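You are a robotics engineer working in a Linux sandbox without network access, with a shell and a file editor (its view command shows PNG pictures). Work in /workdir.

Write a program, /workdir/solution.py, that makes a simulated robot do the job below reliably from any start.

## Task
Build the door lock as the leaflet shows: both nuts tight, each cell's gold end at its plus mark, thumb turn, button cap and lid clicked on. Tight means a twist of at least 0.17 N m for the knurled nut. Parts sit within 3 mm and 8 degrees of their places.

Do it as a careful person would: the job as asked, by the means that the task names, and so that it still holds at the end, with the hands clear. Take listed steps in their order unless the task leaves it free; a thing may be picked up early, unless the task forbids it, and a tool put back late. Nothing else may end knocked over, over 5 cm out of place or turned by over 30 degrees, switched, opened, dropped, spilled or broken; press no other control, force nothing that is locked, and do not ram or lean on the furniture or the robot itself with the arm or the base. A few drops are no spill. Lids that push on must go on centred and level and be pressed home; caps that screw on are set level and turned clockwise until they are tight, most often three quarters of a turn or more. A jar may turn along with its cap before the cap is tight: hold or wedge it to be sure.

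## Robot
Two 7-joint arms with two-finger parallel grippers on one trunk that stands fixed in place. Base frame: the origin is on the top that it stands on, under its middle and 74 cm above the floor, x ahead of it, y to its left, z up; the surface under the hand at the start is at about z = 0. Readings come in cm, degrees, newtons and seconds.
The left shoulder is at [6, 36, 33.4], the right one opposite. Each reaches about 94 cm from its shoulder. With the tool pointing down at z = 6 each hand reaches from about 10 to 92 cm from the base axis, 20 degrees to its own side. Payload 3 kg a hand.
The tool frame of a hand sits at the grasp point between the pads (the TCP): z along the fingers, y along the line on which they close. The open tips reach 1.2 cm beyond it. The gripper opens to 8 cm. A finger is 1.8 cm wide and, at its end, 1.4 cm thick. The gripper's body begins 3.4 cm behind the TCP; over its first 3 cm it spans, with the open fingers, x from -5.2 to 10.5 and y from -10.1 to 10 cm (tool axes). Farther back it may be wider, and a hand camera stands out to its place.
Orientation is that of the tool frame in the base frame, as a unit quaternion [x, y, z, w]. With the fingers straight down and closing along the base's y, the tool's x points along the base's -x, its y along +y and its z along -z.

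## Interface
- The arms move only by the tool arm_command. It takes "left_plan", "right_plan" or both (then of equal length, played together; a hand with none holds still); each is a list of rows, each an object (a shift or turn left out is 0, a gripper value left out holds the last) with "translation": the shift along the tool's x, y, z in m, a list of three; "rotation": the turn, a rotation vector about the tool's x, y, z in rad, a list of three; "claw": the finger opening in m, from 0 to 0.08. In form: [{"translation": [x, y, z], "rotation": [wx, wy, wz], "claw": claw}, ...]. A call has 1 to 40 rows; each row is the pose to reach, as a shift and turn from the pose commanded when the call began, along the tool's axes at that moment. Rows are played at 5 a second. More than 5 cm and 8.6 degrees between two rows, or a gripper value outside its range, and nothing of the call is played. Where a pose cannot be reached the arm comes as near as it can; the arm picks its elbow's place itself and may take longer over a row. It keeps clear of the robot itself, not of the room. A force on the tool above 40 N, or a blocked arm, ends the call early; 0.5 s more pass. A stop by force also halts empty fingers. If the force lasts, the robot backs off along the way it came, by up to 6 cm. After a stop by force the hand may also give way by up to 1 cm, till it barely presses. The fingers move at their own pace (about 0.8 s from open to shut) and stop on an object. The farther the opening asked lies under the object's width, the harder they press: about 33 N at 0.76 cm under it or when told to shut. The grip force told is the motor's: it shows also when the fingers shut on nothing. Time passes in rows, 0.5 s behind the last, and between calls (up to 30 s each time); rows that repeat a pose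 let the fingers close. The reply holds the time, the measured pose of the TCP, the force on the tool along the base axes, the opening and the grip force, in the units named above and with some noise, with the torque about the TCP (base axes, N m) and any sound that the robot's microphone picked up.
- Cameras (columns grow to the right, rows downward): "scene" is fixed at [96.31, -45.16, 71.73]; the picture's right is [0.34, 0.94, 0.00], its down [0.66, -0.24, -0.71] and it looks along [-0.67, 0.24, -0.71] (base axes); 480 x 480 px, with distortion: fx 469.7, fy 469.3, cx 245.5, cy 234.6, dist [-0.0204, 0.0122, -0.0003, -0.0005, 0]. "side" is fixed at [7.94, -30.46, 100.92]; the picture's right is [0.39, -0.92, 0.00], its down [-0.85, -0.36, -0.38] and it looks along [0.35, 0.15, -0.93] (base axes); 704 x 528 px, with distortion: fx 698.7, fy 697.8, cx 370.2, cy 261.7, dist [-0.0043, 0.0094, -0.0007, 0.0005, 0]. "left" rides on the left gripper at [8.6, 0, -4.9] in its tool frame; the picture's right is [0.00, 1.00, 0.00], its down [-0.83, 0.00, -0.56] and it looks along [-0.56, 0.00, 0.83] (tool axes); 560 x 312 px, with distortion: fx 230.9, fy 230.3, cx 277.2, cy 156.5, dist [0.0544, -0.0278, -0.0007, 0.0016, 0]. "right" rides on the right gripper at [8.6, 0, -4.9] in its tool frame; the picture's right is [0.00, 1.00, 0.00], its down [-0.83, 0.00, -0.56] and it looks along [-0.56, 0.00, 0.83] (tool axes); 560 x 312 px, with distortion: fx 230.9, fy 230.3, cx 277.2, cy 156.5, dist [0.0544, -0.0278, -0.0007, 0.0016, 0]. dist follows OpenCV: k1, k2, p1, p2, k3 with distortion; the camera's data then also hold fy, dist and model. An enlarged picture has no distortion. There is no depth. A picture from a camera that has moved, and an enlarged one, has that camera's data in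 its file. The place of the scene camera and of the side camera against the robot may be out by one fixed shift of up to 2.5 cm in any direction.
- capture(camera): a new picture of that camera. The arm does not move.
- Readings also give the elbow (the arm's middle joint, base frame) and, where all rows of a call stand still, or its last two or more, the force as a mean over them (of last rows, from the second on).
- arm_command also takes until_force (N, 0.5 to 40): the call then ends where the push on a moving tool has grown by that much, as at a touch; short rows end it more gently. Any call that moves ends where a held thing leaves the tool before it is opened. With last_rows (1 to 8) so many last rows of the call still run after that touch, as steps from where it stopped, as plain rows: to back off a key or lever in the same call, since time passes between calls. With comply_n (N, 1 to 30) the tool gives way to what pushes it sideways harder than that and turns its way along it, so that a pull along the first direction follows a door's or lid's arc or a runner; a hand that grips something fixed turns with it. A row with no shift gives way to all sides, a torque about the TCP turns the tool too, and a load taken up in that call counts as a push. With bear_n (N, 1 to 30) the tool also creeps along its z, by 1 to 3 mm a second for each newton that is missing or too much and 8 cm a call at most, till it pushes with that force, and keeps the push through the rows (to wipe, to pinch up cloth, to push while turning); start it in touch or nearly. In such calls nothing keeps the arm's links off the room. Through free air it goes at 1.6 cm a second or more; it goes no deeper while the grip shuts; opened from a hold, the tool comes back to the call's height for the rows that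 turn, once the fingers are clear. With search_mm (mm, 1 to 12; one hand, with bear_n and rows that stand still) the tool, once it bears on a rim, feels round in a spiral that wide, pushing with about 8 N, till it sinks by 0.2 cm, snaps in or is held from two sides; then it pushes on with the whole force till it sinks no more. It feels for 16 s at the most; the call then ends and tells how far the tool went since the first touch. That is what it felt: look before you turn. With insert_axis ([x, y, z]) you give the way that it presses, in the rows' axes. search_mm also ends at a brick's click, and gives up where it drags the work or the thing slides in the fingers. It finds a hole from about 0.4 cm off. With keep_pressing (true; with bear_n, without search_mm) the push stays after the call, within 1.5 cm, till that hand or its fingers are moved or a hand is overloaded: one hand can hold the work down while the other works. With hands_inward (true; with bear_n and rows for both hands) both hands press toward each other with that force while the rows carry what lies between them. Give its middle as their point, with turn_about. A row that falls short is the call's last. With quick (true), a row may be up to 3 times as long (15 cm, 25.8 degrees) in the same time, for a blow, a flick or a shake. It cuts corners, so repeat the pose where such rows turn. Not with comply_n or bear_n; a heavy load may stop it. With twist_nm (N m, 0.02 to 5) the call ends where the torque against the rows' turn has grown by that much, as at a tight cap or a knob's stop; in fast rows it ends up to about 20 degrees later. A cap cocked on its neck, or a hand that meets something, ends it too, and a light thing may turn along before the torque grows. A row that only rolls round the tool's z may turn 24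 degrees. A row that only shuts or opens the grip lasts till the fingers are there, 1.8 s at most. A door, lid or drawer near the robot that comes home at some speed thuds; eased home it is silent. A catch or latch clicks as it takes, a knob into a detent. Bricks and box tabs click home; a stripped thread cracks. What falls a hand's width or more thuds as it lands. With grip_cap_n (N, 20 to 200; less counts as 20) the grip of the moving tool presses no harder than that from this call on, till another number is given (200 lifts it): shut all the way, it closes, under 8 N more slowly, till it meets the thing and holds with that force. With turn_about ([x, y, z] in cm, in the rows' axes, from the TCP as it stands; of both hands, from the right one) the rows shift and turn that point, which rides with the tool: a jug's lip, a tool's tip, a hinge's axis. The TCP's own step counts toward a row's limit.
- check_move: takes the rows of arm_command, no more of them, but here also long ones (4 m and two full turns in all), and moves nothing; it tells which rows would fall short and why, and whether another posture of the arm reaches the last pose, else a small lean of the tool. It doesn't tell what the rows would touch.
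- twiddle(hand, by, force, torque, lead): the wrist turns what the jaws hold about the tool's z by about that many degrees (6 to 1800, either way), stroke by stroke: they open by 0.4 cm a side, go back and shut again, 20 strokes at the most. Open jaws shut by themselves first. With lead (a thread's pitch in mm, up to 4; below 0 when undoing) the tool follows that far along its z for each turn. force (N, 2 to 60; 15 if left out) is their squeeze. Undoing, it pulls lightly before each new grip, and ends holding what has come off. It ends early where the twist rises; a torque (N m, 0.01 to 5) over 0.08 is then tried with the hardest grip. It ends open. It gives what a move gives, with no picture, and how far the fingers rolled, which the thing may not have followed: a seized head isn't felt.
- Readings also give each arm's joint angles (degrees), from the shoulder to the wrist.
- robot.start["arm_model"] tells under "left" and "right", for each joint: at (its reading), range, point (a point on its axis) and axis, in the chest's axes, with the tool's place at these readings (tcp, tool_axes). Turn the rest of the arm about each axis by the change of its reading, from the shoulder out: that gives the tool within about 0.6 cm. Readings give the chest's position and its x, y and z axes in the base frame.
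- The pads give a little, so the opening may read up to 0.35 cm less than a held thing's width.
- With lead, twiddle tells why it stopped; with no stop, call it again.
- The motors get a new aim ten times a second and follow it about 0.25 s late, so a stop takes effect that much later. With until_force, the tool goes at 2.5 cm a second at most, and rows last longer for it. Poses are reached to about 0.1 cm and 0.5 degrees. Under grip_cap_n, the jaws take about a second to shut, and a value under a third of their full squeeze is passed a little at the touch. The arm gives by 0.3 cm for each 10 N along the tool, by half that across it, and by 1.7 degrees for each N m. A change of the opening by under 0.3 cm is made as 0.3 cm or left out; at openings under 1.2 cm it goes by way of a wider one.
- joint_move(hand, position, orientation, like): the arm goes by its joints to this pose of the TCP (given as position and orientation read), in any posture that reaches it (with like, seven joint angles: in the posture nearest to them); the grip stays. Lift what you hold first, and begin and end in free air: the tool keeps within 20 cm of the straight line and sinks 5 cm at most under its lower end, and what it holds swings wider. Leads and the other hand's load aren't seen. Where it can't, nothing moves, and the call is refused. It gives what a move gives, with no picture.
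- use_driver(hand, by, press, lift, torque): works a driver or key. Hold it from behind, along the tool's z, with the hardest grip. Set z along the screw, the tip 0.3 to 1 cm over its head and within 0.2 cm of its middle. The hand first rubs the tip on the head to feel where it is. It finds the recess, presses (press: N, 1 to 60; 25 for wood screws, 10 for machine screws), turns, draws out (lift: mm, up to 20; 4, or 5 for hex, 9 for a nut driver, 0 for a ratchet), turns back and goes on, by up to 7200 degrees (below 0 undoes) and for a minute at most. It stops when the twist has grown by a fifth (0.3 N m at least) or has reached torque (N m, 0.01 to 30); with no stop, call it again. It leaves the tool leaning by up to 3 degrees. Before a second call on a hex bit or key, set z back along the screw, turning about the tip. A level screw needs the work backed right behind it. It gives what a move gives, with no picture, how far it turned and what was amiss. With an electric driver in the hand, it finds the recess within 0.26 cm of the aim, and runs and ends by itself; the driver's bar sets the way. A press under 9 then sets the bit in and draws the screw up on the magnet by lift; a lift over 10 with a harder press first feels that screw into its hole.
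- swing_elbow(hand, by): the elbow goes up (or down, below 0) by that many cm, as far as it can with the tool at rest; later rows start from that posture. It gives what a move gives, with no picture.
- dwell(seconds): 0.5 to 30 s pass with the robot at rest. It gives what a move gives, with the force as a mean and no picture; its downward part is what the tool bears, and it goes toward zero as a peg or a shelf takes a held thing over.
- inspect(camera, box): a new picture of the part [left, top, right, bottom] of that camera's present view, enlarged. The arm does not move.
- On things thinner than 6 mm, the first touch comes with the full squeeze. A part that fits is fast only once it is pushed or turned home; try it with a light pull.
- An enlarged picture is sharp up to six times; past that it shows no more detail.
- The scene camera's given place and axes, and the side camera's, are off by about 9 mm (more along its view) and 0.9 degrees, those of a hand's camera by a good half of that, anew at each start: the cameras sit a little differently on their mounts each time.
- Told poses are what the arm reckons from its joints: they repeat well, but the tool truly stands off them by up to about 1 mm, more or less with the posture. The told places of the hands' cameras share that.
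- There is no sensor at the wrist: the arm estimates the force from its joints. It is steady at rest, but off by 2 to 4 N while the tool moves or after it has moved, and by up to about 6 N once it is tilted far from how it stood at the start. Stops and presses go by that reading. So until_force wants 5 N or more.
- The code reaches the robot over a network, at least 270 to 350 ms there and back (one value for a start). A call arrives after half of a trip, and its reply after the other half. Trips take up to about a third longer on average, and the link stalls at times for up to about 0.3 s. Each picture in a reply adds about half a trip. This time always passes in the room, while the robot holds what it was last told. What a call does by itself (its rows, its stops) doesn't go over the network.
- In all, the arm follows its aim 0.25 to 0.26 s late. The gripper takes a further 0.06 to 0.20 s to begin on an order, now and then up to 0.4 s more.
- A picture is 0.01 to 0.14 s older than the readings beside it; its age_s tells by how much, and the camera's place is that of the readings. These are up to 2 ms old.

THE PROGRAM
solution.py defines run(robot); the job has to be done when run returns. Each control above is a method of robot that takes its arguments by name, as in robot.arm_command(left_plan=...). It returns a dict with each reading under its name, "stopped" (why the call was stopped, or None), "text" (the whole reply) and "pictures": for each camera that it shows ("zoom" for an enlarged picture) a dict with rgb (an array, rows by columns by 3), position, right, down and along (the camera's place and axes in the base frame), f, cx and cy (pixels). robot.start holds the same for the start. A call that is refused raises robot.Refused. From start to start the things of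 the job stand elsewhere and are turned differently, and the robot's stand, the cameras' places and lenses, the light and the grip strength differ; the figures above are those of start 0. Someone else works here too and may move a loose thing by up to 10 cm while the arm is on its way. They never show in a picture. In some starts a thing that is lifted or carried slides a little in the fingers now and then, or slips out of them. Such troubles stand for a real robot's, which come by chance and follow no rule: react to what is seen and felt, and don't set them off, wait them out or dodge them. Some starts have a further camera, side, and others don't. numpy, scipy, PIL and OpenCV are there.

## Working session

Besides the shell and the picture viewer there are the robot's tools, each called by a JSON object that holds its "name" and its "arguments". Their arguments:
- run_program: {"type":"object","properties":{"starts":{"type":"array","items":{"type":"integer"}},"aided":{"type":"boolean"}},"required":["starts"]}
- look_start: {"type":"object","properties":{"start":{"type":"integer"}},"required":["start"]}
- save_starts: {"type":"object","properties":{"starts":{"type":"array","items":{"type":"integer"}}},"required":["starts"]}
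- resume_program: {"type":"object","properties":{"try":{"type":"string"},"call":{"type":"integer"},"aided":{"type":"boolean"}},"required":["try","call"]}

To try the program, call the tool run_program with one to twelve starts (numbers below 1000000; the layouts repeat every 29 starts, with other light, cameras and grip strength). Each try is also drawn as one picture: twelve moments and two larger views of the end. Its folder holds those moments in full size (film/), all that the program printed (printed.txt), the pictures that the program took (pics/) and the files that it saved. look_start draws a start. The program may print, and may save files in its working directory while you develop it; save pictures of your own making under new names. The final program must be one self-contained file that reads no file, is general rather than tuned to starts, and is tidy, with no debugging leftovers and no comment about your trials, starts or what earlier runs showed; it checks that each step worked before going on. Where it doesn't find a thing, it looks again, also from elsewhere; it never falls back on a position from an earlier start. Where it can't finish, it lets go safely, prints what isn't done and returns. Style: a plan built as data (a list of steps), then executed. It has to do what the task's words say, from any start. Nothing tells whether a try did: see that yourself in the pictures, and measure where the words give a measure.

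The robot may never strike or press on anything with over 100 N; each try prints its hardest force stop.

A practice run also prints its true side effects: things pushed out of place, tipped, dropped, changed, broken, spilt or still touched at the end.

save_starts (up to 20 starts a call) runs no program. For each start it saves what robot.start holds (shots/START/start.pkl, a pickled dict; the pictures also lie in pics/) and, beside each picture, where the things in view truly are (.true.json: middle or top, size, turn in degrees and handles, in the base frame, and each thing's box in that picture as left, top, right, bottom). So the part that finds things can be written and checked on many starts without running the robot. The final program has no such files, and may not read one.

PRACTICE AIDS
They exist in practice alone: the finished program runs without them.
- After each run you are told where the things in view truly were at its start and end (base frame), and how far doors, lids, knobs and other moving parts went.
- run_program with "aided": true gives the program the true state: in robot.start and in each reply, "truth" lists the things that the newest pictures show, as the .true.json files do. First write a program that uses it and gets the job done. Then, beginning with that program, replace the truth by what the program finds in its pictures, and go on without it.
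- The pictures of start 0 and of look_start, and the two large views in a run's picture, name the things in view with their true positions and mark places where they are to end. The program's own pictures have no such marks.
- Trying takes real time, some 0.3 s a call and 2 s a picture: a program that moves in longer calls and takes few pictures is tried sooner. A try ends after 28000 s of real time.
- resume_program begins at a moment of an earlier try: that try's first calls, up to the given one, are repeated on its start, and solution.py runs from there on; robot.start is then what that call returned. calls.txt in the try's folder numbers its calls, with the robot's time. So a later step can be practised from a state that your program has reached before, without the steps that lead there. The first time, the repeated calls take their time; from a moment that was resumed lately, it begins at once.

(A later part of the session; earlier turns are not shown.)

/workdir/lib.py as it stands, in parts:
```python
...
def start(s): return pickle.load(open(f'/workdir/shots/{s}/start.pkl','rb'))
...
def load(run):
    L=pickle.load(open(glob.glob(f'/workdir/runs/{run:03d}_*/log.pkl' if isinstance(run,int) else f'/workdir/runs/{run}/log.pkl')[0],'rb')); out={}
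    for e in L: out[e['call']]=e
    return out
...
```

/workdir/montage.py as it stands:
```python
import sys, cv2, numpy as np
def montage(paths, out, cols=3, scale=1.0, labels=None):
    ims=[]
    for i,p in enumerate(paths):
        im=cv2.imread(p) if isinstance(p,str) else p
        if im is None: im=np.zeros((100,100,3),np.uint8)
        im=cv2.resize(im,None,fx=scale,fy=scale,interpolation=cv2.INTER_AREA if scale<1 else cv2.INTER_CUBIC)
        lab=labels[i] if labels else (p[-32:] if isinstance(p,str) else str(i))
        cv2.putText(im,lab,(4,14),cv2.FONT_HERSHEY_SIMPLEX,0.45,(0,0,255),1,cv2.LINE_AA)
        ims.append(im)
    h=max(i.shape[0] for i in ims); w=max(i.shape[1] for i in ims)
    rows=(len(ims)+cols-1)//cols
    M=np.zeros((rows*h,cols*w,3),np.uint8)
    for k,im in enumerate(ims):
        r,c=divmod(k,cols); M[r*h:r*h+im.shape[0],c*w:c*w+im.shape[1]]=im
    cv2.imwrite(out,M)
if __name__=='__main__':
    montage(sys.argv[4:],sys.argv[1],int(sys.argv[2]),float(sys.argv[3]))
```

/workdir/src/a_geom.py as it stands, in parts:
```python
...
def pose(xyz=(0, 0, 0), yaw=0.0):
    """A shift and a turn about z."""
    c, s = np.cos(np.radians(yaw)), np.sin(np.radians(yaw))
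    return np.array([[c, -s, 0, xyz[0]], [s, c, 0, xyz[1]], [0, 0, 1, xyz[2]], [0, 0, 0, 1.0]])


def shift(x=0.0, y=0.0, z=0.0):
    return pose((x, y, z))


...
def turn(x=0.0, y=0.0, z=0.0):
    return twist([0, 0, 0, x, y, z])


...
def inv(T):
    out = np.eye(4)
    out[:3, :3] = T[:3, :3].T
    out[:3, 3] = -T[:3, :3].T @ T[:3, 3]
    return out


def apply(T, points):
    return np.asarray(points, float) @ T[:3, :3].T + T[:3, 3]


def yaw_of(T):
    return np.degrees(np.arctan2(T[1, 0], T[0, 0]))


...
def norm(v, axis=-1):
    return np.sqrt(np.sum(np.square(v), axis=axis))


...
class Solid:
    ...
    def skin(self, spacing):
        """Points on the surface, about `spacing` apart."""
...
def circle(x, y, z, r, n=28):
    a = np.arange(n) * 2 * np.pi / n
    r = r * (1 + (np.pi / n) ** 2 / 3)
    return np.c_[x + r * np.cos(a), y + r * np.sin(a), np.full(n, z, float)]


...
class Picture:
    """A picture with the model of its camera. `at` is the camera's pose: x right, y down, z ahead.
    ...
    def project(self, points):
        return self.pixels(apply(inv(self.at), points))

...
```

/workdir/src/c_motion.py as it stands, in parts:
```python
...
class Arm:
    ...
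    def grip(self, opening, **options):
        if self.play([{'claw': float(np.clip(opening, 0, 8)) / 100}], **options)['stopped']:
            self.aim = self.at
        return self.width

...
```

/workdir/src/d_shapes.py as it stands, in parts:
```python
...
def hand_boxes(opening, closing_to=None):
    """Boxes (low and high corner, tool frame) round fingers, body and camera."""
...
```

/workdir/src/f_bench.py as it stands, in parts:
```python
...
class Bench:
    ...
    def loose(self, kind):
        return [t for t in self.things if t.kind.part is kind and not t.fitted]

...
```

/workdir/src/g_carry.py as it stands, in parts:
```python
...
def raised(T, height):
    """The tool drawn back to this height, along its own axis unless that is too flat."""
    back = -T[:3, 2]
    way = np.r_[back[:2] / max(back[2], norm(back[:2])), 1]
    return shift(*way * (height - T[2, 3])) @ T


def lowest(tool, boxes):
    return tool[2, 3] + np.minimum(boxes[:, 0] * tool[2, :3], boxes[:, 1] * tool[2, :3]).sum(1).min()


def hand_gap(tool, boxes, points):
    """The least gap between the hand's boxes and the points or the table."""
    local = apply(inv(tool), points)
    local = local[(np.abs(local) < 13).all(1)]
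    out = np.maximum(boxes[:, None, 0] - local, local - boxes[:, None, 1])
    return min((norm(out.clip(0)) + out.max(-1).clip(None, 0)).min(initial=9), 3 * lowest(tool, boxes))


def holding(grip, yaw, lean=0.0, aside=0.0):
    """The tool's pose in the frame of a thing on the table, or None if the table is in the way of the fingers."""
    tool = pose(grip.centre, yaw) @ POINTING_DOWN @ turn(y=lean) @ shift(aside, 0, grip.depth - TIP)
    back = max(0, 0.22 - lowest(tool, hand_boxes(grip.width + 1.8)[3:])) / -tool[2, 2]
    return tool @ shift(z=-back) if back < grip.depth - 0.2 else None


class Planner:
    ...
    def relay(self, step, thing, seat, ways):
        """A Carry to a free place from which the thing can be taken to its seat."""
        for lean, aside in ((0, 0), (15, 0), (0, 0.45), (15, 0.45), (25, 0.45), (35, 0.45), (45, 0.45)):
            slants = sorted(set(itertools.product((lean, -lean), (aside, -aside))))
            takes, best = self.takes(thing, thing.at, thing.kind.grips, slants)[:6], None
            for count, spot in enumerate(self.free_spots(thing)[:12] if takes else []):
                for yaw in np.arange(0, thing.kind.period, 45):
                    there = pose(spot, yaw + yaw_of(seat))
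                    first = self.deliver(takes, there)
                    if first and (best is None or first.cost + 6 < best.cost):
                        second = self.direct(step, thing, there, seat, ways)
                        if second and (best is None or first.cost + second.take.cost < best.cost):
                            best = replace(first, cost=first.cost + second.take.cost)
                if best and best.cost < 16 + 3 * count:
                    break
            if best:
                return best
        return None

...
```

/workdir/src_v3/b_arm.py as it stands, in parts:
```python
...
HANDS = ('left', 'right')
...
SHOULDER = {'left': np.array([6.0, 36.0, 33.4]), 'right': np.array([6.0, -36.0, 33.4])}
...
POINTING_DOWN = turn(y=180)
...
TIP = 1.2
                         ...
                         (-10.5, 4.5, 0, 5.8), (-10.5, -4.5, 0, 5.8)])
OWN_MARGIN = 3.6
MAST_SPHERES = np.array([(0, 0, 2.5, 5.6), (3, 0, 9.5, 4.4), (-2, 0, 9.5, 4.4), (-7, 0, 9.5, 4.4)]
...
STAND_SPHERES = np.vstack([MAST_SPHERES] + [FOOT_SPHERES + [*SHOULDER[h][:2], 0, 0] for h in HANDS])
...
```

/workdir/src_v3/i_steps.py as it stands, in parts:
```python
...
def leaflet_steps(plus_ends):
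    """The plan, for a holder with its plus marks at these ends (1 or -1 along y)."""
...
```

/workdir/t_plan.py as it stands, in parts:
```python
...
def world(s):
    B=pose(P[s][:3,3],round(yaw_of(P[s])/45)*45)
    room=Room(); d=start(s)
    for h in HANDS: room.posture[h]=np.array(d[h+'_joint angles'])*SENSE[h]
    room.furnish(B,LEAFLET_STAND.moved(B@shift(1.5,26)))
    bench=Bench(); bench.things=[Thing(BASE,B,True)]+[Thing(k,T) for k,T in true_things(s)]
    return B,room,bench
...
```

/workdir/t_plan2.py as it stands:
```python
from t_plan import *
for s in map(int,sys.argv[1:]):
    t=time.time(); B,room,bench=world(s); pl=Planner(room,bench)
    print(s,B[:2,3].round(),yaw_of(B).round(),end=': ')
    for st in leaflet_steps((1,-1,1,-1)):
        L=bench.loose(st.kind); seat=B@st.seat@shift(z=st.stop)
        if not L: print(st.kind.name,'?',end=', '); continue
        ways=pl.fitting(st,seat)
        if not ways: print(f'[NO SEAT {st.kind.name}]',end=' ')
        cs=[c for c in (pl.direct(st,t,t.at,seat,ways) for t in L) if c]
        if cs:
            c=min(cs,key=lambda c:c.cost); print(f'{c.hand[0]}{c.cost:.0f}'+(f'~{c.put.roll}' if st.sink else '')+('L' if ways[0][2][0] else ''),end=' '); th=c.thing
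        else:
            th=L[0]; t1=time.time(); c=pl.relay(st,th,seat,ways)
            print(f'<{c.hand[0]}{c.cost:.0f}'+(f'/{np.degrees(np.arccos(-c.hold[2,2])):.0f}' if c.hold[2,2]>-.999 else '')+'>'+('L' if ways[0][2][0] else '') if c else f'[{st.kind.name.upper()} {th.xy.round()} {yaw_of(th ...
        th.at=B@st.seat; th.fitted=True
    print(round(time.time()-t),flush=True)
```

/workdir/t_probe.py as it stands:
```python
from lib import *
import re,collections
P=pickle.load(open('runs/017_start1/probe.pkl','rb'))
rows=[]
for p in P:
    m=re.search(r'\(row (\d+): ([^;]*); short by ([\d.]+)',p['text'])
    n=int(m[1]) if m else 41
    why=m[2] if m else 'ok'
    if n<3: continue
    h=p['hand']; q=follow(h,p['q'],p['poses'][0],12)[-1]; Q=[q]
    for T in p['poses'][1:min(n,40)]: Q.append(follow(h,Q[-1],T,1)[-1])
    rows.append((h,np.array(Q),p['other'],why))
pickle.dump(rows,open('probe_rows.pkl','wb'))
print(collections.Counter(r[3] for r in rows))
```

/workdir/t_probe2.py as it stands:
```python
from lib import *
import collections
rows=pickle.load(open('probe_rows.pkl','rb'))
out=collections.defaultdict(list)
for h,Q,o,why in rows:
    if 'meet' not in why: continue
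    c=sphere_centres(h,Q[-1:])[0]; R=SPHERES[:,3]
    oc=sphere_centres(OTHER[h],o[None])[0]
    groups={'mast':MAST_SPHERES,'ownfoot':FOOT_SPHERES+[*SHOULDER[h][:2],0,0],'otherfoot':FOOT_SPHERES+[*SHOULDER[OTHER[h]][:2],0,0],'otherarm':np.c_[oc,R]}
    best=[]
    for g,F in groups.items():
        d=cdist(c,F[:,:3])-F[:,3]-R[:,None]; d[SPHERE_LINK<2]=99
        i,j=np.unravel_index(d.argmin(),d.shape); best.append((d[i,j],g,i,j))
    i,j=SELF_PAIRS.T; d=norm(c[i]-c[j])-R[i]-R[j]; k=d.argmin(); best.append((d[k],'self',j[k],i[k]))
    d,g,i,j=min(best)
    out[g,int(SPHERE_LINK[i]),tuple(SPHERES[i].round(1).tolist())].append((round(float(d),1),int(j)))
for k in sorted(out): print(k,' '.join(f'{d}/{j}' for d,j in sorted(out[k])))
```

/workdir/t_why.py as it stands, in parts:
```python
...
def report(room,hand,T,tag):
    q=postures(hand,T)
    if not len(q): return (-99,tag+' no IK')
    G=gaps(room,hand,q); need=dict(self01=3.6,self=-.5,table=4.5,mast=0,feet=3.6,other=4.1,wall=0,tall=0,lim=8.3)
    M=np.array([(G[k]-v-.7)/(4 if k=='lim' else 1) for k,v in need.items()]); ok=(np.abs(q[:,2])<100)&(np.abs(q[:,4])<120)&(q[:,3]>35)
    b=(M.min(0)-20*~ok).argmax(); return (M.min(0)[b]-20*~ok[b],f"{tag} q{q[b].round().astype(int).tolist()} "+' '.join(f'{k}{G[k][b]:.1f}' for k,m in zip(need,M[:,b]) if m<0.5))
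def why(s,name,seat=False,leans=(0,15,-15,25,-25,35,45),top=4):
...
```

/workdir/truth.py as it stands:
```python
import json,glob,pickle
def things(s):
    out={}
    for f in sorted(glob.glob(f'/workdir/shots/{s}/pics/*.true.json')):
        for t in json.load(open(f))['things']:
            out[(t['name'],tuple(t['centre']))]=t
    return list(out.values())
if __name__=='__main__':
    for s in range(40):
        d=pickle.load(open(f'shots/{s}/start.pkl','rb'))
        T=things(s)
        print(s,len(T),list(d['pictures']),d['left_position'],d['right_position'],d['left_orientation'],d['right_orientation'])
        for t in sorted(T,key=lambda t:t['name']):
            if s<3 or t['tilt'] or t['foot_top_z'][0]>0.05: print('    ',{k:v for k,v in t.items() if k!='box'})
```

```bash
cd /workdir && python t_probe.py | cut -c1-900; python t_probe2.py | cut -c1-260; python - <<'E'
import pickle
P=pickle.load(open('/workdir/runs/017_start1/probe.pkl','rb')); print(len(P)); print(P[3]['text'][:900]); print(P[3]['reply'].keys())
E
ls shots/9/pics shots/22/pics; sed -n 1,5p runs/017_start1/calls.txt; wc -l runs/017_start1/calls.txt
```

```text
Counter({"the arm would meet the robot's body": 220, 'ok': 22, 'the arm would meet the other arm': 21, 'joint 4 at its end (1 is at the shoulder)': 21, 'joint 2, 4 at its end (1 is at the shoulder)': 10, 'joint 4, 7 at its end (1 is at the shoulder)': 7, 'joint 4, 6 at its end (1 is at the shoulder)': 2, 'joint 3, 4 at its end (1 is at the shoulder)': 1, 'joint 2, 4, 7 at its end (1 is at the shoulder)': 1})
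('mast', 4, (0.0, 0.0, -23.0, 5.8)) -3.7/12
('mast', 4, (0.0, 3.0, -18.5, 5.3)) -6.5/10
('mast', 4, (0.0, 4.5, 0.0, 5.2)) -6.2/7 -5.7/7 -2.7/8
('mast', 4, (0.0, 6.5, -14.0, 3.8)) -4.8/11
('mast', 4, (0.0, 8.3, -10.0, 3.5)) -4.7/9 3.0/8
('mast', 4, (0.0, 8.3, 0.0, 5.0)) -6.0/10 -5.5/10 -5.4/10 -5.2/7 -4.5/6 -4.5/7 -4.4/6 -4.2/10 -3.9/7 -3.9/10 -3.7/10 -3.6/9 -3.4/7 -3.3/7 -3.0/8 -2.8/10 -2.6/11 -2.3/10 -1.8/8 -1.8/10 -1.7/6 -1.6/8 -1.5/10 0.2/8 1.8/8
('mast', 4, (0.0, 9.3, -6.0, 3.7)) -4.3/11 1.4/6 2.5/8 2.8/7
('mast', 5, (-8.8, 0.0, -4.0, 5.0)) -2.6/7 -2.3/7
('mast', 5, (-4.5, 0.0, -0.5, 5.2)) -4.9/6 -4.8/9
('mast', 6, (-4.0, 0.0, 11.7, 2.5)) -5.5/1 -4.6/1 -3.1/1 -2.3/1
('mast', 6, (-4.0, 0.0, 14.7, 2.5)) -4.7/1 -4.6/1 -4.2/1 -3.2/1 -2.4/4 -2.2/4 -1.8/1
('mast', 6, (0.0, -7.7, 11.2, 3.0)) -4.6/1 -1.8/1 -1.5/1 -1.2/7
('mast', 6, (0.0, -7.7, 14.4, 3.0)) -5.0/1 -4.8/1 -4.7/1 -4.5/1 -4.2/1 -4.2/1 -3.5/1 -2.7/1 -2.0/1 -2.0/6 -1.8/2 -1.6/6 -1.5/6
('mast', 6, (0.0, -4.0, 14.0, 3.3)) -3.8/1 -3.4/1 -3.3/1 -1.8/1 -1.6/1
('mast', 6, (0.0, 0.0, 13.7, 3.5)) -3.9/1
('mast', 6, (0.0, 4.0, 14.0, 3.3)) -4.5/1 -4.2/1 -4.1/1 -3.8/1 -3.7/1 -2.7/4 -2.6/1
('mast', 6, (0.0, 7.7, 11.2, 3.0)) -2.2/7
('mast', 6, (0.0, 7.7, 14.4, 3.0)) -5.2/1 -5.0/1 -4.8/1 -4.8/1 -4.5/1 -4.5/1 -4.5/1 -4.1/1 -4.1/1 -3.7/1 -3.4/1 -3.2/1 -2.6/1 -2.3/1 -2.1/1 -1.8/1 -1.8/6 -1.8/6 -0.5/6 0.1/1
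('mast', 6, (8.8, 0.0, 14.8, 2.5)) -5.1/1 -5.1/1 -4.9/1 -4.8/1 -4.7/1 -4.7/1 -4.6/1 -4.1/1 -3.9/1 -3.7/1 -2.9/1 -2.8/1 -2.7/1 -2.7/2 -2.6/1 -2.5/1 -2.5/1 -2.5/4 -2.4/1 -2.3/1 -1.7/5
('otherarm', 4, (0.0, 8.3, 0.0, 5.0)) -3.1/5 -2.7/7 -2.2/5 -1.1/5 -0.5/3 -0.3/5 -0.1/5 -0.1/8 0.0/3 0.0/4 0.2/5 2.0/5 2.2/6
('otherarm', 4, (0.0, 9.3, -6.0, 3.7)) -1.6/5
('otherarm', 5, (-8.8, 0.0, -4.0, 5.0)) -0.4/8 0.0/5 0.1/8 0.1/9 0.1/9 0.3/8 0.4/2 0.7/9 1.1/5 1.9/5 2.1/5 2.2/7 2.5/6 4.5/6
('otherarm', 5, (-8.8, 0.0, 1.0, 5.0)) 0.6/5
('otherarm', 6, (-4.0, 0.0, 14.7, 2.5)) 3.5/4
('otherarm', 6, (0.0, -7.7, 11.2, 3.0)) 3.6/4 3.9/4
('otherarm', 6, (0.0, -7.7, 14.4, 3.0)) 0.3/3 0.9/3 3.9/4 4.7/4 4.8/4
('otherarm', 6, (0.0, -6.0, 8.4, 3.0)) -0.1/5
('otherarm', 6, (0.0, 7.7, 11.2, 3.0)) 3.9/4
('otherarm', 6, (0.0, 7.7, 14.4, 3.0)) 1.1/3 4.5/4
('otherarm', 6, (8.8, 0.0, 14.8, 2.5)) 0.2/4 0.2/4 0.4/3 3.8/4
('otherfoot', 6, (-4.0, 0.0, 14.7, 2.5)) 3.1/1
('otherfoot', 6, (0.0, -7.7, 11.2, 3.0)) 3.1/0 3.4/0
('otherfoot', 6, (0.0, -7.7, 14.4, 3.0)) 2.9/1 3.5/1 3.7/0 3.7/1 3.9/1 4.0/1 4.0/1 4.2/1 4.2/1
('otherfoot', 6, (0.0, 7.7, 11.2, 3.0)) 3.3/0
('otherfoot', 6, (0.0, 7.7, 14.4, 3.0)) 3.2/0 3.2/1 3.4/1 3.5/1 3.7/0 3.7/0 3.8/1
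('otherfoot', 6, (8.8, 0.0, 14.8, 2.5)) 3.0/1 3.4/0 3.5/0 3.5/1 3.6/0 3.6/0 3.7/0
('ownfoot', 6, (0.0, -7.7, 14.4, 3.0)) 3.0/1 3.2/1 4.1/0
('ownfoot', 6, (0.0, 7.7, 11.2, 3.0)) 3.4/0
('ownfoot', 6, (0.0, 7.7, 14.4, 3.0)) 3.0/0 3.4/1
('ownfoot', 6, (8.8, 0.0, 14.8, 2.5)) 2.5/0 3.1/0 3.4/0 3.5/1 3.7/1 4.1/1
('self', 4, (0.0, 4.5, 0.0, 5.2)) -7.1/2
('self', 4, (0.0, 8.3, 0.0, 5.0)) -4.5/2 0.5/2 2.5/3
('self', 4, (0.0, 9.3, -6.0, 3.7)) 0.3/0
('self', 5, (-8.8, 0.0, -4.0, 5.0)) -1.5/5 -1.2/5 -0.7/5 0.7/5 0.9/0 2.0/5 2.2/5 2.3/5 2.8/5 2.9/0 3.3/5
('self', 5, (0.0, -0.8, 0.0, 5.2)) -3.7/2 -2.2/2 -1.5/3 -1.5/3 -1.3/3 -0.4/2 -0.3/3 0.1/2 0.3/3 1.1/4 1.5/3 2.7/5 5.0/5 6.8/0 7.6/1 9.9/6
('self', 6, (0.0, 7.7, 14.4, 3.0)) 7.1/3
448
left hand would fall short: row 1, 2, 3, 4, 5, 6, 7, 8, 9, 10, 11, 12, 13, 14, 15, 16, 17, 18, 19, 20, 21, 22, 23, 24, 25, 26, 27, 28, 29, 30, 31, 32, 33, 34, 35, 36, 37, 38, 39, 40 (row 1: the arm would meet the other arm; short by 23.6 cm and 9.0 degrees; no clear posture reaches the last pose from here)
dict_keys(['stopped', 'left hand would fall short', 'truth'])
shots/22/pics:
000_left.json
000_left.png
000_left.true.json
000_right.json
000_right.png
000_right.true.json
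000_scene.json
000_scene.png
000_scene.true.json
000_side.json
000_side.png
000_side.true.json

shots/9/pics:
000_left.json
000_left.png
000_left.true.json
000_right.json
000_right.png
000_right.true.json
000_scene.json
000_scene.png
000_scene.true.json
000_side.json
000_side.png
000_side.true.json
1 2.4 s joint_move
2 4.8 s joint_move
3 7.5 s joint_move
4 7.9 s capture
5 11.3 s joint_move
495 runs/017_start1/calls.txt
```

```bash
cd /workdir && cat > t_y.py <<'E'
from lib import *
ims=[]
for s in (19,22,9):
    d=start(s)
    for c in ('scene','side'):
        if c not in d['pictures']: continue
        p=Picture(d['pictures'][c]); k=4; uv=p.project(np.array([8,0 if s==19 else -18,8.])); r=70 if s==19 else 100; k=300/r
        M=np.array([[k,0,300-k*uv[0]],[0,k,300-k*uv[1]]]); im=cv2.warpAffine(p.rgb[...,::-1],M,(600,600),flags=cv2.INTER_CUBIC)
        for x in STAND_SPHERES:
            u=p.project(x[:3]); cv2.circle(im,tuple(np.int32(M@[*u,1])),int(k*x[3]*p.focal[0]/norm(p.at[:3,3]-x[:3])),(0,0,255),1)
        ims.append(im)
montage(ims,'view/a.png',3,1,['']*len(ims))
E
python t_y.py
```

```text
(no output)
```

View /workdir/view/a.png

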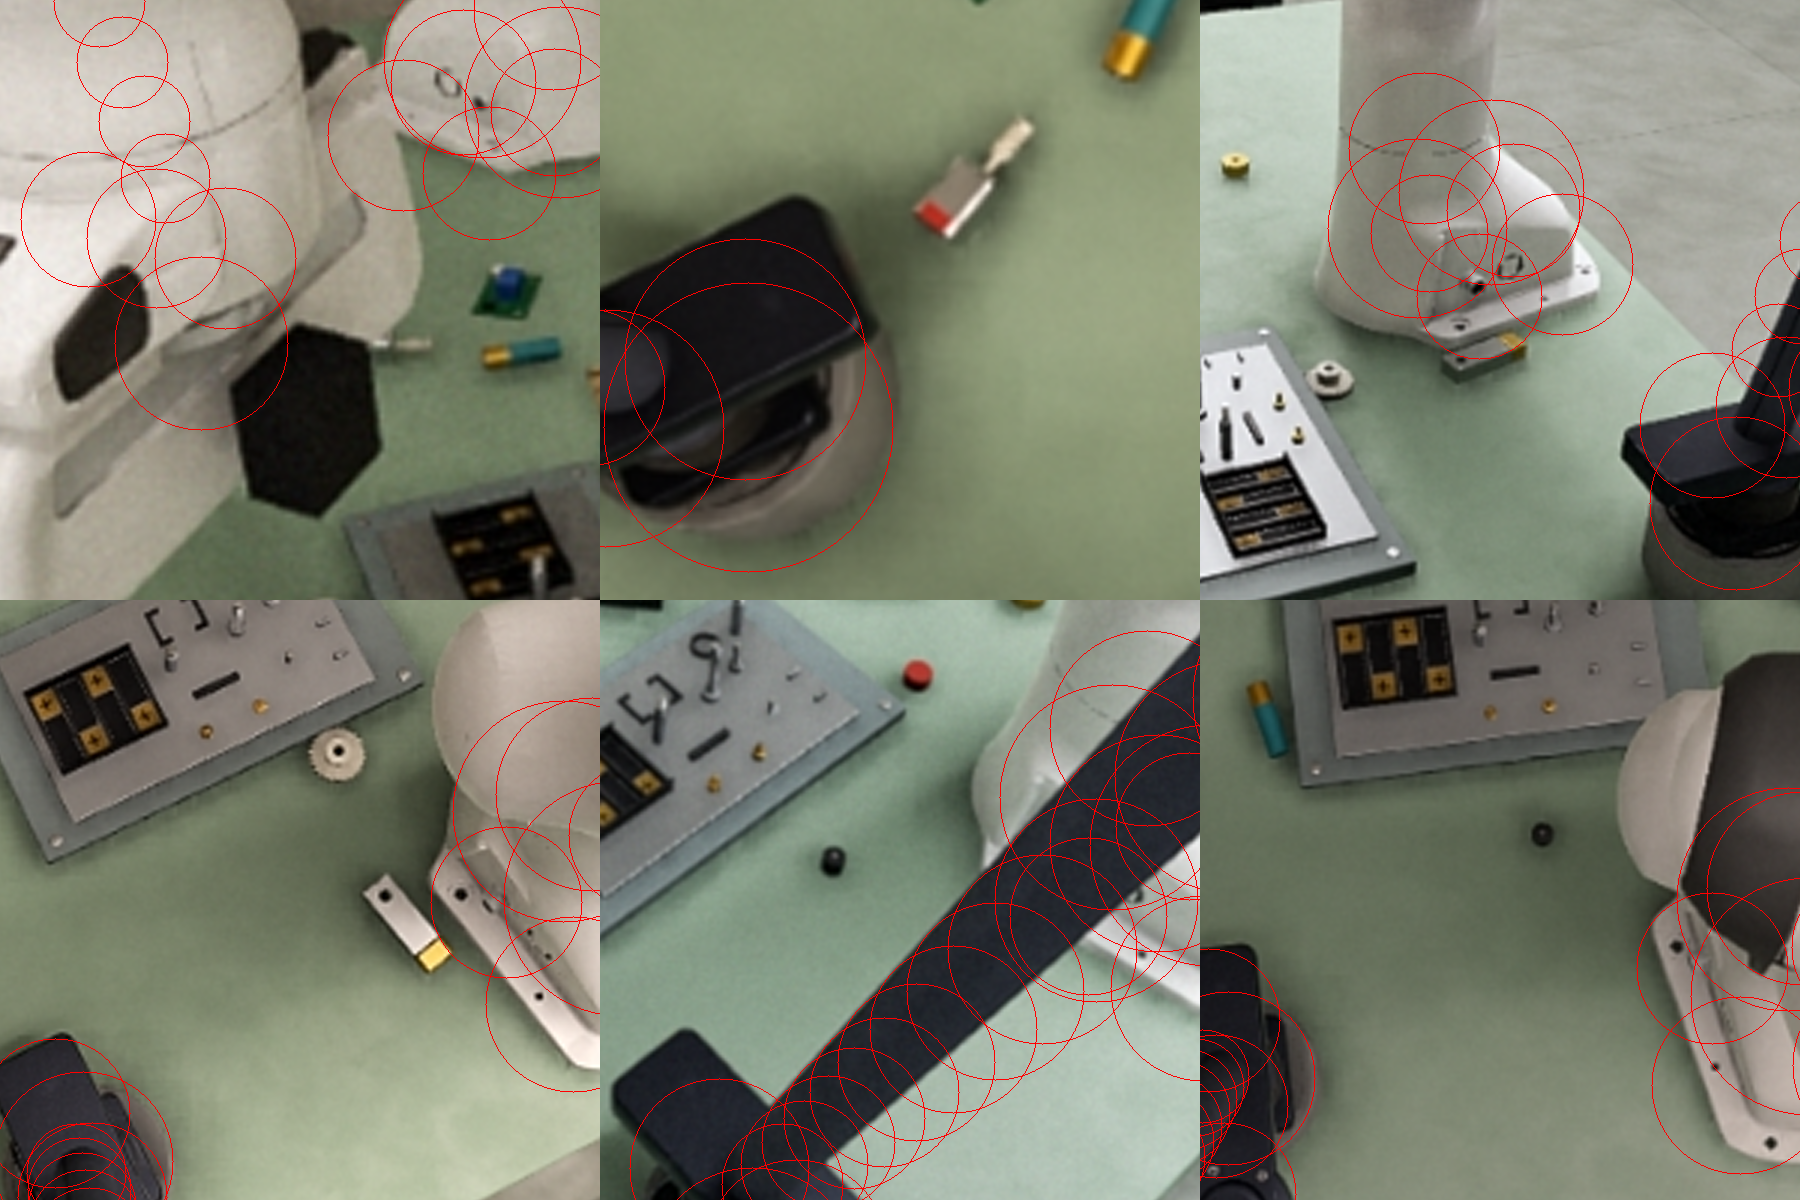

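```bash
cd /workdir && sed -i 's/^OWN_MARGIN = 3.6/OWN_MARGIN = 2.7/' src/b_arm.py && sed -i 's/(35, 0.45), (45, 0.45)):/(35, 0.45), (45, 0.45), (54, 0.45)):/' src/g_carry.py && (python t_plan2.py 2 3 9 10 11 > o1.txt 2>&1 & python t_plan2.py 15 19 22 23 > o2.txt 2>&1; wait); cat o1.txt o2.txt
```

```text
2 [ 31. -24.] -90.0: l13 l13 l13 l15 <r33/45> <r12/15> l7 l7 l8 <r6> <r6> <r18/25> <r13> <r16> <r23/25> r13 30
3 [ 31. -16.] -45.0: l14 l16 <l12> <r15/15> r10 <l11> <l16/15> <l13> r12 l7 r9 l7~90 r6~150 l6 l8 l5 20
9 [ 26. -19.] -90.0: l14 l16 l17 <l10> l12 <l12/15> l6 <r14> l16 l8 <r6> <r18/35> <r13> [BUTTON CAP [ 20. -35.] 76] <r12> l4 20
10 [ 26. -19.] -90.0: l14 l15 l14 <l9> buzzer ?, <l19/15> <l13> l9 <r6> l6 <r6> l8~90 <r10/15> <r13> <r8> l4 12
11 [ 25. -19.] -90.0: l14 l16 l20 <l13> l10 <l16/15> l7 <l11> <r6> l8 <r6> <r21/45> <r12> l6 <r13/15> l4 18
15 [ 31. -16.] -45.0: r20 r22 <r17> <l13> l9 l19 l5 l11 r18 <l22/54> r9 r14~90 r6~150 l11 <l12> l5 22
19 [ 31. -16.] -45.0: l22 <r11> <r15> <l9> l11 <r10> <r9> <r24/54> l7 l8 r9 r14~90 r6~150 l7 l25 l4 23
22 [ 26. -19.] -90.0: l14 l15 l17 l16 <r8> [BOLT [  5. -24.] -167] l6 l14 <l20/35> l8 <r7> l8~90 <r17/15> l7 <r8> l6 20
23 [ 31. -16.] -45.0: l14 l16 l16 <l24/54> l10 <l17> l10 r13 l7 l9 r10 r14~90 r13~150 l7 l6 l4 21
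```

```bash
cd /workdir && sed -i 's/self01=3.6,self=-.5,table=4.5,mast=0,feet=3.6,other=4.1/self01=2.7,self=-.5,table=4.5,mast=0,feet=2.7,other=3.2/' t_why.py && cat > t_y.py <<'E'
from t_why import *
why(9,'button cap',leans=(35,45,50,54,57,60,-20,-25,-28),top=8); why(22,'bolt',leans=(35,45,50,54,57,60,-20,-25,-28),top=6)
for l in (45,50,54,57,60,-20,-25,-28):
    print(l,[(lambda h:h is not None and (round(lowest(h,hand_boxes(3.)),2),h[:3,3].round(2).tolist()))(holding(g,0,l,.45*np.sign(l))) for g in CAP.grips])
E
python t_y.py
```

```text
## 9 button cap [ 19.6 -35.3] 76 
  -0.8 right g0 lean57 yaw-59 | low q[1, 25, -21, 163, 47, 58, -13] feet2.6 lim11.0 | high q[50, 70, -84, 145, 51, 118, -37] 
  -0.9 right g0 lean54 yaw-59 | low q[-90, 34, 43, 168, -13, 41, 31] feet2.5 lim5.8 | high q[52, 72, -85, 147, 53, 118, -37] 
  -1.2 right g0 lean50 yaw-59 | low q[-10, 19, -10, 168, 46, 47, -9] feet2.2 lim6.0 | high q[56, 74, -87, 150, 56, 117, -37] 
  -1.5 right g0 lean45 yaw-59 | low q[-145, 83, 53, 167, -80, 84, 75] feet1.9 lim7.1 | high q[-120, -78, 91, 153, 59, 117, -37] 
  -2.2 right g0 lean35 yaw-59 | low q[94, 78, -64, 173, 102, 108, -21] feet1.2 lim0.6 | high q[77, 88, -93, 165, 68, 120, -33] lim9.4
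  -3.2 right g0 lean57 yaw-74 | low q[-114, 46, 44, 168, -32, 43, 47] feet0.2 lim5.6 | high q[43, 75, -85, 150, 55, 123, -37] 
  -3.3 right g0 lean54 yaw-74 | low q[-28, 21, -2, 168, 50, 48, -9] feet0.1 lim5.7 | high q[-135, -77, 93, 151, 57, 123, -37] 
  -3.5 right g0 lean50 yaw-74 | low q[-114, 42, 45, 172, -37, 35, 51] feet-0.1 lim1.5 | high q[49, 72, -89, 154, 58, 117, -33] 
## 22 bolt [  4.7 -24.1] -167 
  -1.1 left g1 lean-25 yaw-77 | low q[-95, 41, 11, 115, 80, -3, -91] feet2.3 | high q[-14, 59, -78, 134, 102, 53, -79] 
  -1.6 left g1 lean-20 yaw-77 | low q[-89, 39, 4, 120, 49, 1, -59] mast-0.5 feet1.8 other3.9 | high q[-13, 75, -83, 130, 102, 68, -71] 
  -2.1 right g1 lean-25 yaw-77 | low q[143, 44, -52, 162, -116, -32, -77] self013.0 mast0.0 feet2.3 lim0.5 | high q[-21, 93, 93, 171, -68, 110, -129] lim2.6
  -3.3 right g1 lean35 yaw103 | low q[28, 22, 49, 174, -52, 39, 31] self011.3 feet0.1 lim0.2 | high q[32, -52, 82, 163, 43, 81, -41] mast-2.6 lim10.8
  -3.3 left g1 lean35 yaw103 | low q[-89, 46, -12, 124, -41, -30, 205] mast-2.2 feet0.1 other1.3 lim3.1 | high q[-25, 27, -63, 139, 112, 26, 73] mast-2.6
  -3.9 left g3 lean50 yaw13 | low q[-24, 70, -55, 113, 7, 30, -79] feet-0.5 | high q[-2, 67, -70, 114, 17, 50, -87] 
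45 [(np.float64(0.22), [0.27, 0.0, 1.7]), False]
50 [(np.float64(0.22), [0.35, 0.0, 1.68]), False]
54 [(np.float64(0.22), [0.41, 0.0, 1.65]), False]
57 [(np.float64(0.02), [0.45, 0.0, 1.63]), False]
60 [(np.float64(-0.39), [0.48, 0.0, 1.6]), False]
-20 [(np.float64(0.27), [0.15, 0.0, 1.71]), False]
-25 [(np.float64(0.25), [0.07, 0.0, 1.72]), False]
-28 [(np.float64(-0.27), [0.02, 0.0, 1.72]), False]
```

```bash
cd /workdir && cat > t_y.py <<'E'
from t_why import *
def holding2(kind,grip,yaw,lean,back):
    tool=pose(grip.centre,yaw)@shift(back)@POINTING_DOWN@turn(y=lean)@shift(z=grip.depth-TIP)
    tool=shift(z=max(0,.22-lowest(tool,hand_boxes(grip.width+1.8)[3:])))@tool
    P=apply(inv(tool),np.vstack([s.skin(.1) for s in kind.solids if s.facing is None])); m=(np.abs(P[:,0])<.9-.12)&(P[:,2]<TIP-.15)
    return tool,(np.ptp(P[m,1]) if m.any() else 0)
def why2(s,name,gis,early=False,top=6):
    B,room,bench=world(s); k=KINDS[name]
    for st in leaflet_steps((1,-1,1,-1)):
        L=bench.loose(st.kind)
        if st.kind is k or early and st.kind is COVER: break
        if L: L[0].at=B@st.seat; L[0].fitted=True
    th=min(bench.loose(k),key=lambda t:t.xy[0]); pts=bench.skin(th.xy,12,[th]); R=[]
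    for gi in gis:
      g=k.grips[gi]
      for lean in (-25,-15,30,38,45,50,55):
        for back in (.5,.75,1,1.25,1.5):
          for y0 in [y for y in g.yaws if y<k.period]:
            hold,w=holding2(k,g,y0,lean,-back*np.sign(lean))
            if w<g.width-.12: continue
            for h,y in itertools.product(HANDS,range(0,360,5 if k.period==15 else k.period)):
                T=th.at@pose(yaw=y)@hold
                if hand_gap(T,hand_boxes(g.width+.6,g.width),pts)<.03 or (SHOULDER['right'][:2]-th.xy)@T[:2,2]<0: continue
                a=report(room,h,T,'low'); b=report(room,h,raised(T,k.lift+2*abs(T[2,0])),'high') if a[0]>-2 else (-99,'')
                R.append((min(a[0],b[0]),f'{h} g{gi} lean{lean} back{back} {hold[:3,3].round(2)} yaw{yaw_of(T@POINTING_DOWN):.0f} | {a[1]} | {b[1]}'))
    print('##',s,name,th.xy.round(1))
    for m,t in sorted(R,key=lambda r:-r[0])[:top]: print(f'  {m:.1f}',t)
print(holding(CAP.grips[0],0,30,.45)[:3,3],holding2(CAP,CAP.grips[0],0,30,-.5)[0][:3,3])
if sys.argv[1]=='0': why2(9,'button cap',[0]); 
else: why2(22,'bolt',[1]); why2(9,'button cap',[0],True)
E
python t_y.py 0 > o1.txt & python t_y.py 1 > o2.txt; wait; cat o1.txt o2.txt
```

```text
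[0.01028857 0.         1.71782032] [-0.1         0.          1.70923048]
## 9 button cap [ 19.6 -35.3]
  0.1 right g0 lean50 back0.5 [0.11 0.   1.68] yaw-49 | low q[59, 46, -57, 163, 70, 80, -29] feet3.5 | high q[61, 70, -87, 148, 53, 113, -37] 
  -0.1 right g0 lean50 back0.75 [-0.14  0.    1.68] yaw-49 | low q[-120, 63, 54, 165, -61, 65, 63] feet3.3 lim9.4 | high q[62, 70, -87, 148, 53, 113, -37] 
  -0.2 right g0 lean45 back0.5 [0.07 0.   1.7 ] yaw-49 | low q[89, 88, -63, 165, 93, 121, -33] feet3.2 lim9.2 | high q[65, 73, -89, 151, 56, 112, -37] 
  -0.4 right g0 lean55 back0.5 [0.16 0.   1.65] yaw-54 | low q[52, 49, -55, 161, 68, 85, -29] feet3.0 | high q[55, 70, -84, 146, 51, 116, -37] 
  -0.6 right g0 lean55 back0.75 [-0.09  0.    1.65] yaw-54 | low q[-21, 21, 0, 165, 35, 49, -5] feet2.8 lim8.5 | high q[55, 70, -85, 146, 51, 116, -37] 
  -0.6 right g0 lean50 back0.5 [0.11 0.   1.68] yaw-54 | low q[-121, 60, 53, 165, -59, 61, 63] feet2.8 lim8.6 | high q[59, 72, -87, 149, 54, 115, -37] 
[0.01028857 0.         1.71782032] [-0.1         0.          1.70923048]
## 22 bolt [  4.7 -24.1]
  -1.2 left g1 lean-25 back0.5 [0.   0.14 1.69] yaw-77 | low q[-54, 46, -32, 115, 100, 21, -91] feet2.2 | high q[-47, 22, -39, 134, 78, 16, -79] 
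  -1.3 left g1 lean-25 back0.75 [0.   0.39 1.69] yaw-77 | low q[-26, 74, -64, 118, 115, 51, -79] mast0.6 feet2.1 | high q[-15, 57, -77, 133, 101, 51, -79] 
  -1.5 left g1 lean-25 back1 [0.   0.64 1.69] yaw-77 | low q[-61, 44, -25, 114, 96, 17, -91] feet1.9 other4.2 | high q[-43, 24, -44, 133, 80, 18, -79] 
  -1.7 left g1 lean-25 back1.25 [0.   0.89 1.69] yaw-77 | low q[-67, 43, -18, 113, 93, 13, -91] feet1.7 other4.0 | high q[-16, 55, -76, 132, 99, 49, -79] 
  -1.8 right g1 lean-25 back0.75 [0.   0.39 1.69] yaw-77 | low q[142, 43, -51, 162, -117, -31, -77] self012.9 mast0.1 feet2.1 lim1.7 | high q[-22, 94, 93, 172, -69, 110, -129] lim2.0
  -1.8 right g1 lean-25 back1 [0.   0.64 1.69] yaw-77 | low q[141, 43, -51, 163, -117, -30, -77] self012.7 mast0.3 feet1.9 lim2.6 | high q[-23, 94, 92, 172, -69, 111, -129] lim1.6
## 9 button cap [ 19.6 -35.3]
  0.8 right g0 lean50 back0.5 [0.11 0.   1.68] yaw-44 | low q[68, 56, -61, 162, 73, 89, -33]  | high q[64, 68, -86, 147, 51, 111, -37] 
  0.4 right g0 lean45 back0.5 [0.07 0.   1.7 ] yaw-29 | low q[91, 77, -64, 162, 81, 104, -41] feet3.8 | high q[76, 71, -87, 147, 52, 107, -41] 
  0.1 right g0 lean45 back0.5 [0.07 0.   1.7 ] yaw-44 | low q[-135, 86, 56, 164, -79, 91, 71] lim9.5 | high q[68, 70, -89, 150, 55, 109, -37] 
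  0.1 right g0 lean50 back0.5 [0.11 0.   1.68] yaw-49 | low q[59, 46, -57, 163, 70, 80, -29] feet3.5 | high q[61, 70, -87, 148, 53, 113, -37] 
  -0.1 right g0 lean50 back0.75 [-0.14  0.    1.68] yaw-49 | low q[-120, 63, 54, 165, -61, 65, 63] feet3.3 lim9.4 | high q[62, 70, -87, 148, 53, 113, -37] 
  -0.2 right g0 lean45 back0.5 [0.07 0.   1.7 ] yaw-49 | low q[89, 88, -63, 165, 93, 121, -33] feet3.2 lim9.2 | high q[65, 73, -89, 151, 56, 112, -37] 
```

```bash
cd /workdir && sed -i 's/-back\*np.sign(lean)/back*np.sign(lean)/; s/for back in (.5,.75,1,1.25,1.5)/for back in (0,.25,.5,.75,1,1.25)/; s/; why2(9,.button cap.,\[0\],True)//' t_y.py; python t_y.py 0 > o1.txt & python t_y.py 1 > o2.txt; wait; cat o1.txt o2.txt
```

```text
[0.01028857 0.         1.71782032] [-0.1         0.          1.70923048]
## 9 button cap [ 19.6 -35.3]
  1.4 right g0 lean50 back0.5 [1.11 0.   1.68] yaw-44 | low q[76, 73, -63, 159, 78, 105, -37]  | high q[62, 68, -86, 145, 51, 111, -37] 
  1.4 right g0 lean55 back0.5 [1.16 0.   1.65] yaw-49 | low q[51, 47, -54, 159, 64, 82, -29]  | high q[55, 68, -84, 143, 49, 114, -37] 
  1.3 right g0 lean50 back0.25 [0.86 0.   1.68] yaw-44 | low q[76, 74, -63, 160, 79, 106, -37]  | high q[62, 68, -86, 146, 51, 111, -37] 
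  1.3 right g0 lean50 back0 [0.61 0.   1.68] yaw-44 | low q[77, 74, -63, 160, 80, 106, -37]  | high q[63, 68, -86, 146, 51, 111, -37] 
  1.1 right g0 lean50 back0.5 [1.11 0.   1.68] yaw-49 | low q[67, 60, -62, 161, 75, 93, -33]  | high q[59, 70, -86, 146, 53, 113, -37] 
  0.8 right g0 lean50 back0.25 [0.86 0.   1.68] yaw-49 | low q[-135, 86, 55, 161, -73, 89, 71]  | high q[60, 70, -86, 147, 53, 113, -37] 
[0.01028857 0.         1.71782032] [-0.1         0.          1.70923048]
## 22 bolt [  4.7 -24.1]
  0.1 left g1 lean-25 back1.25 [-0.   -1.61  1.69] yaw-77 | low q[-33, 60, -55, 120, 111, 39, -87] mast0.8 feet3.5 | high q[-62, 16, -24, 137, 74, 10, -79] 
  -0.1 left g1 lean-25 back1 [-0.   -1.36  1.69] yaw-77 | low q[-57, 44, -29, 117, 101, 19, -95] feet3.3 | high q[-33, 26, -55, 136, 86, 22, -83] 
  -0.3 left g1 lean-25 back0.75 [-0.   -1.11  1.69] yaw-77 | low q[-106, 42, 24, 119, 70, -10, -87] mast1.1 feet3.1 | high q[-11, 64, -81, 136, 105, 58, -79] 
  -0.4 left g1 lean-25 back0.5 [-0.   -0.86  1.69] yaw-77 | low q[-106, 42, 23, 119, 67, -10, -83] mast0.5 feet3.0 | high q[-12, 63, -80, 136, 104, 57, -79] 
  -0.6 left g1 lean-25 back0.25 [-0.   -0.61  1.69] yaw-77 | low q[-66, 42, -19, 116, 97, 13, -95] feet2.8 | high q[-53, 19, -33, 135, 77, 13, -79] 
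  -0.8 left g1 lean-25 back0 [-0.   -0.36  1.69] yaw-77 | low q[-30, 66, -59, 118, 112, 44, -83] mast0.8 feet2.6 | high q[-51, 20, -35, 135, 77, 14, -79] 
```

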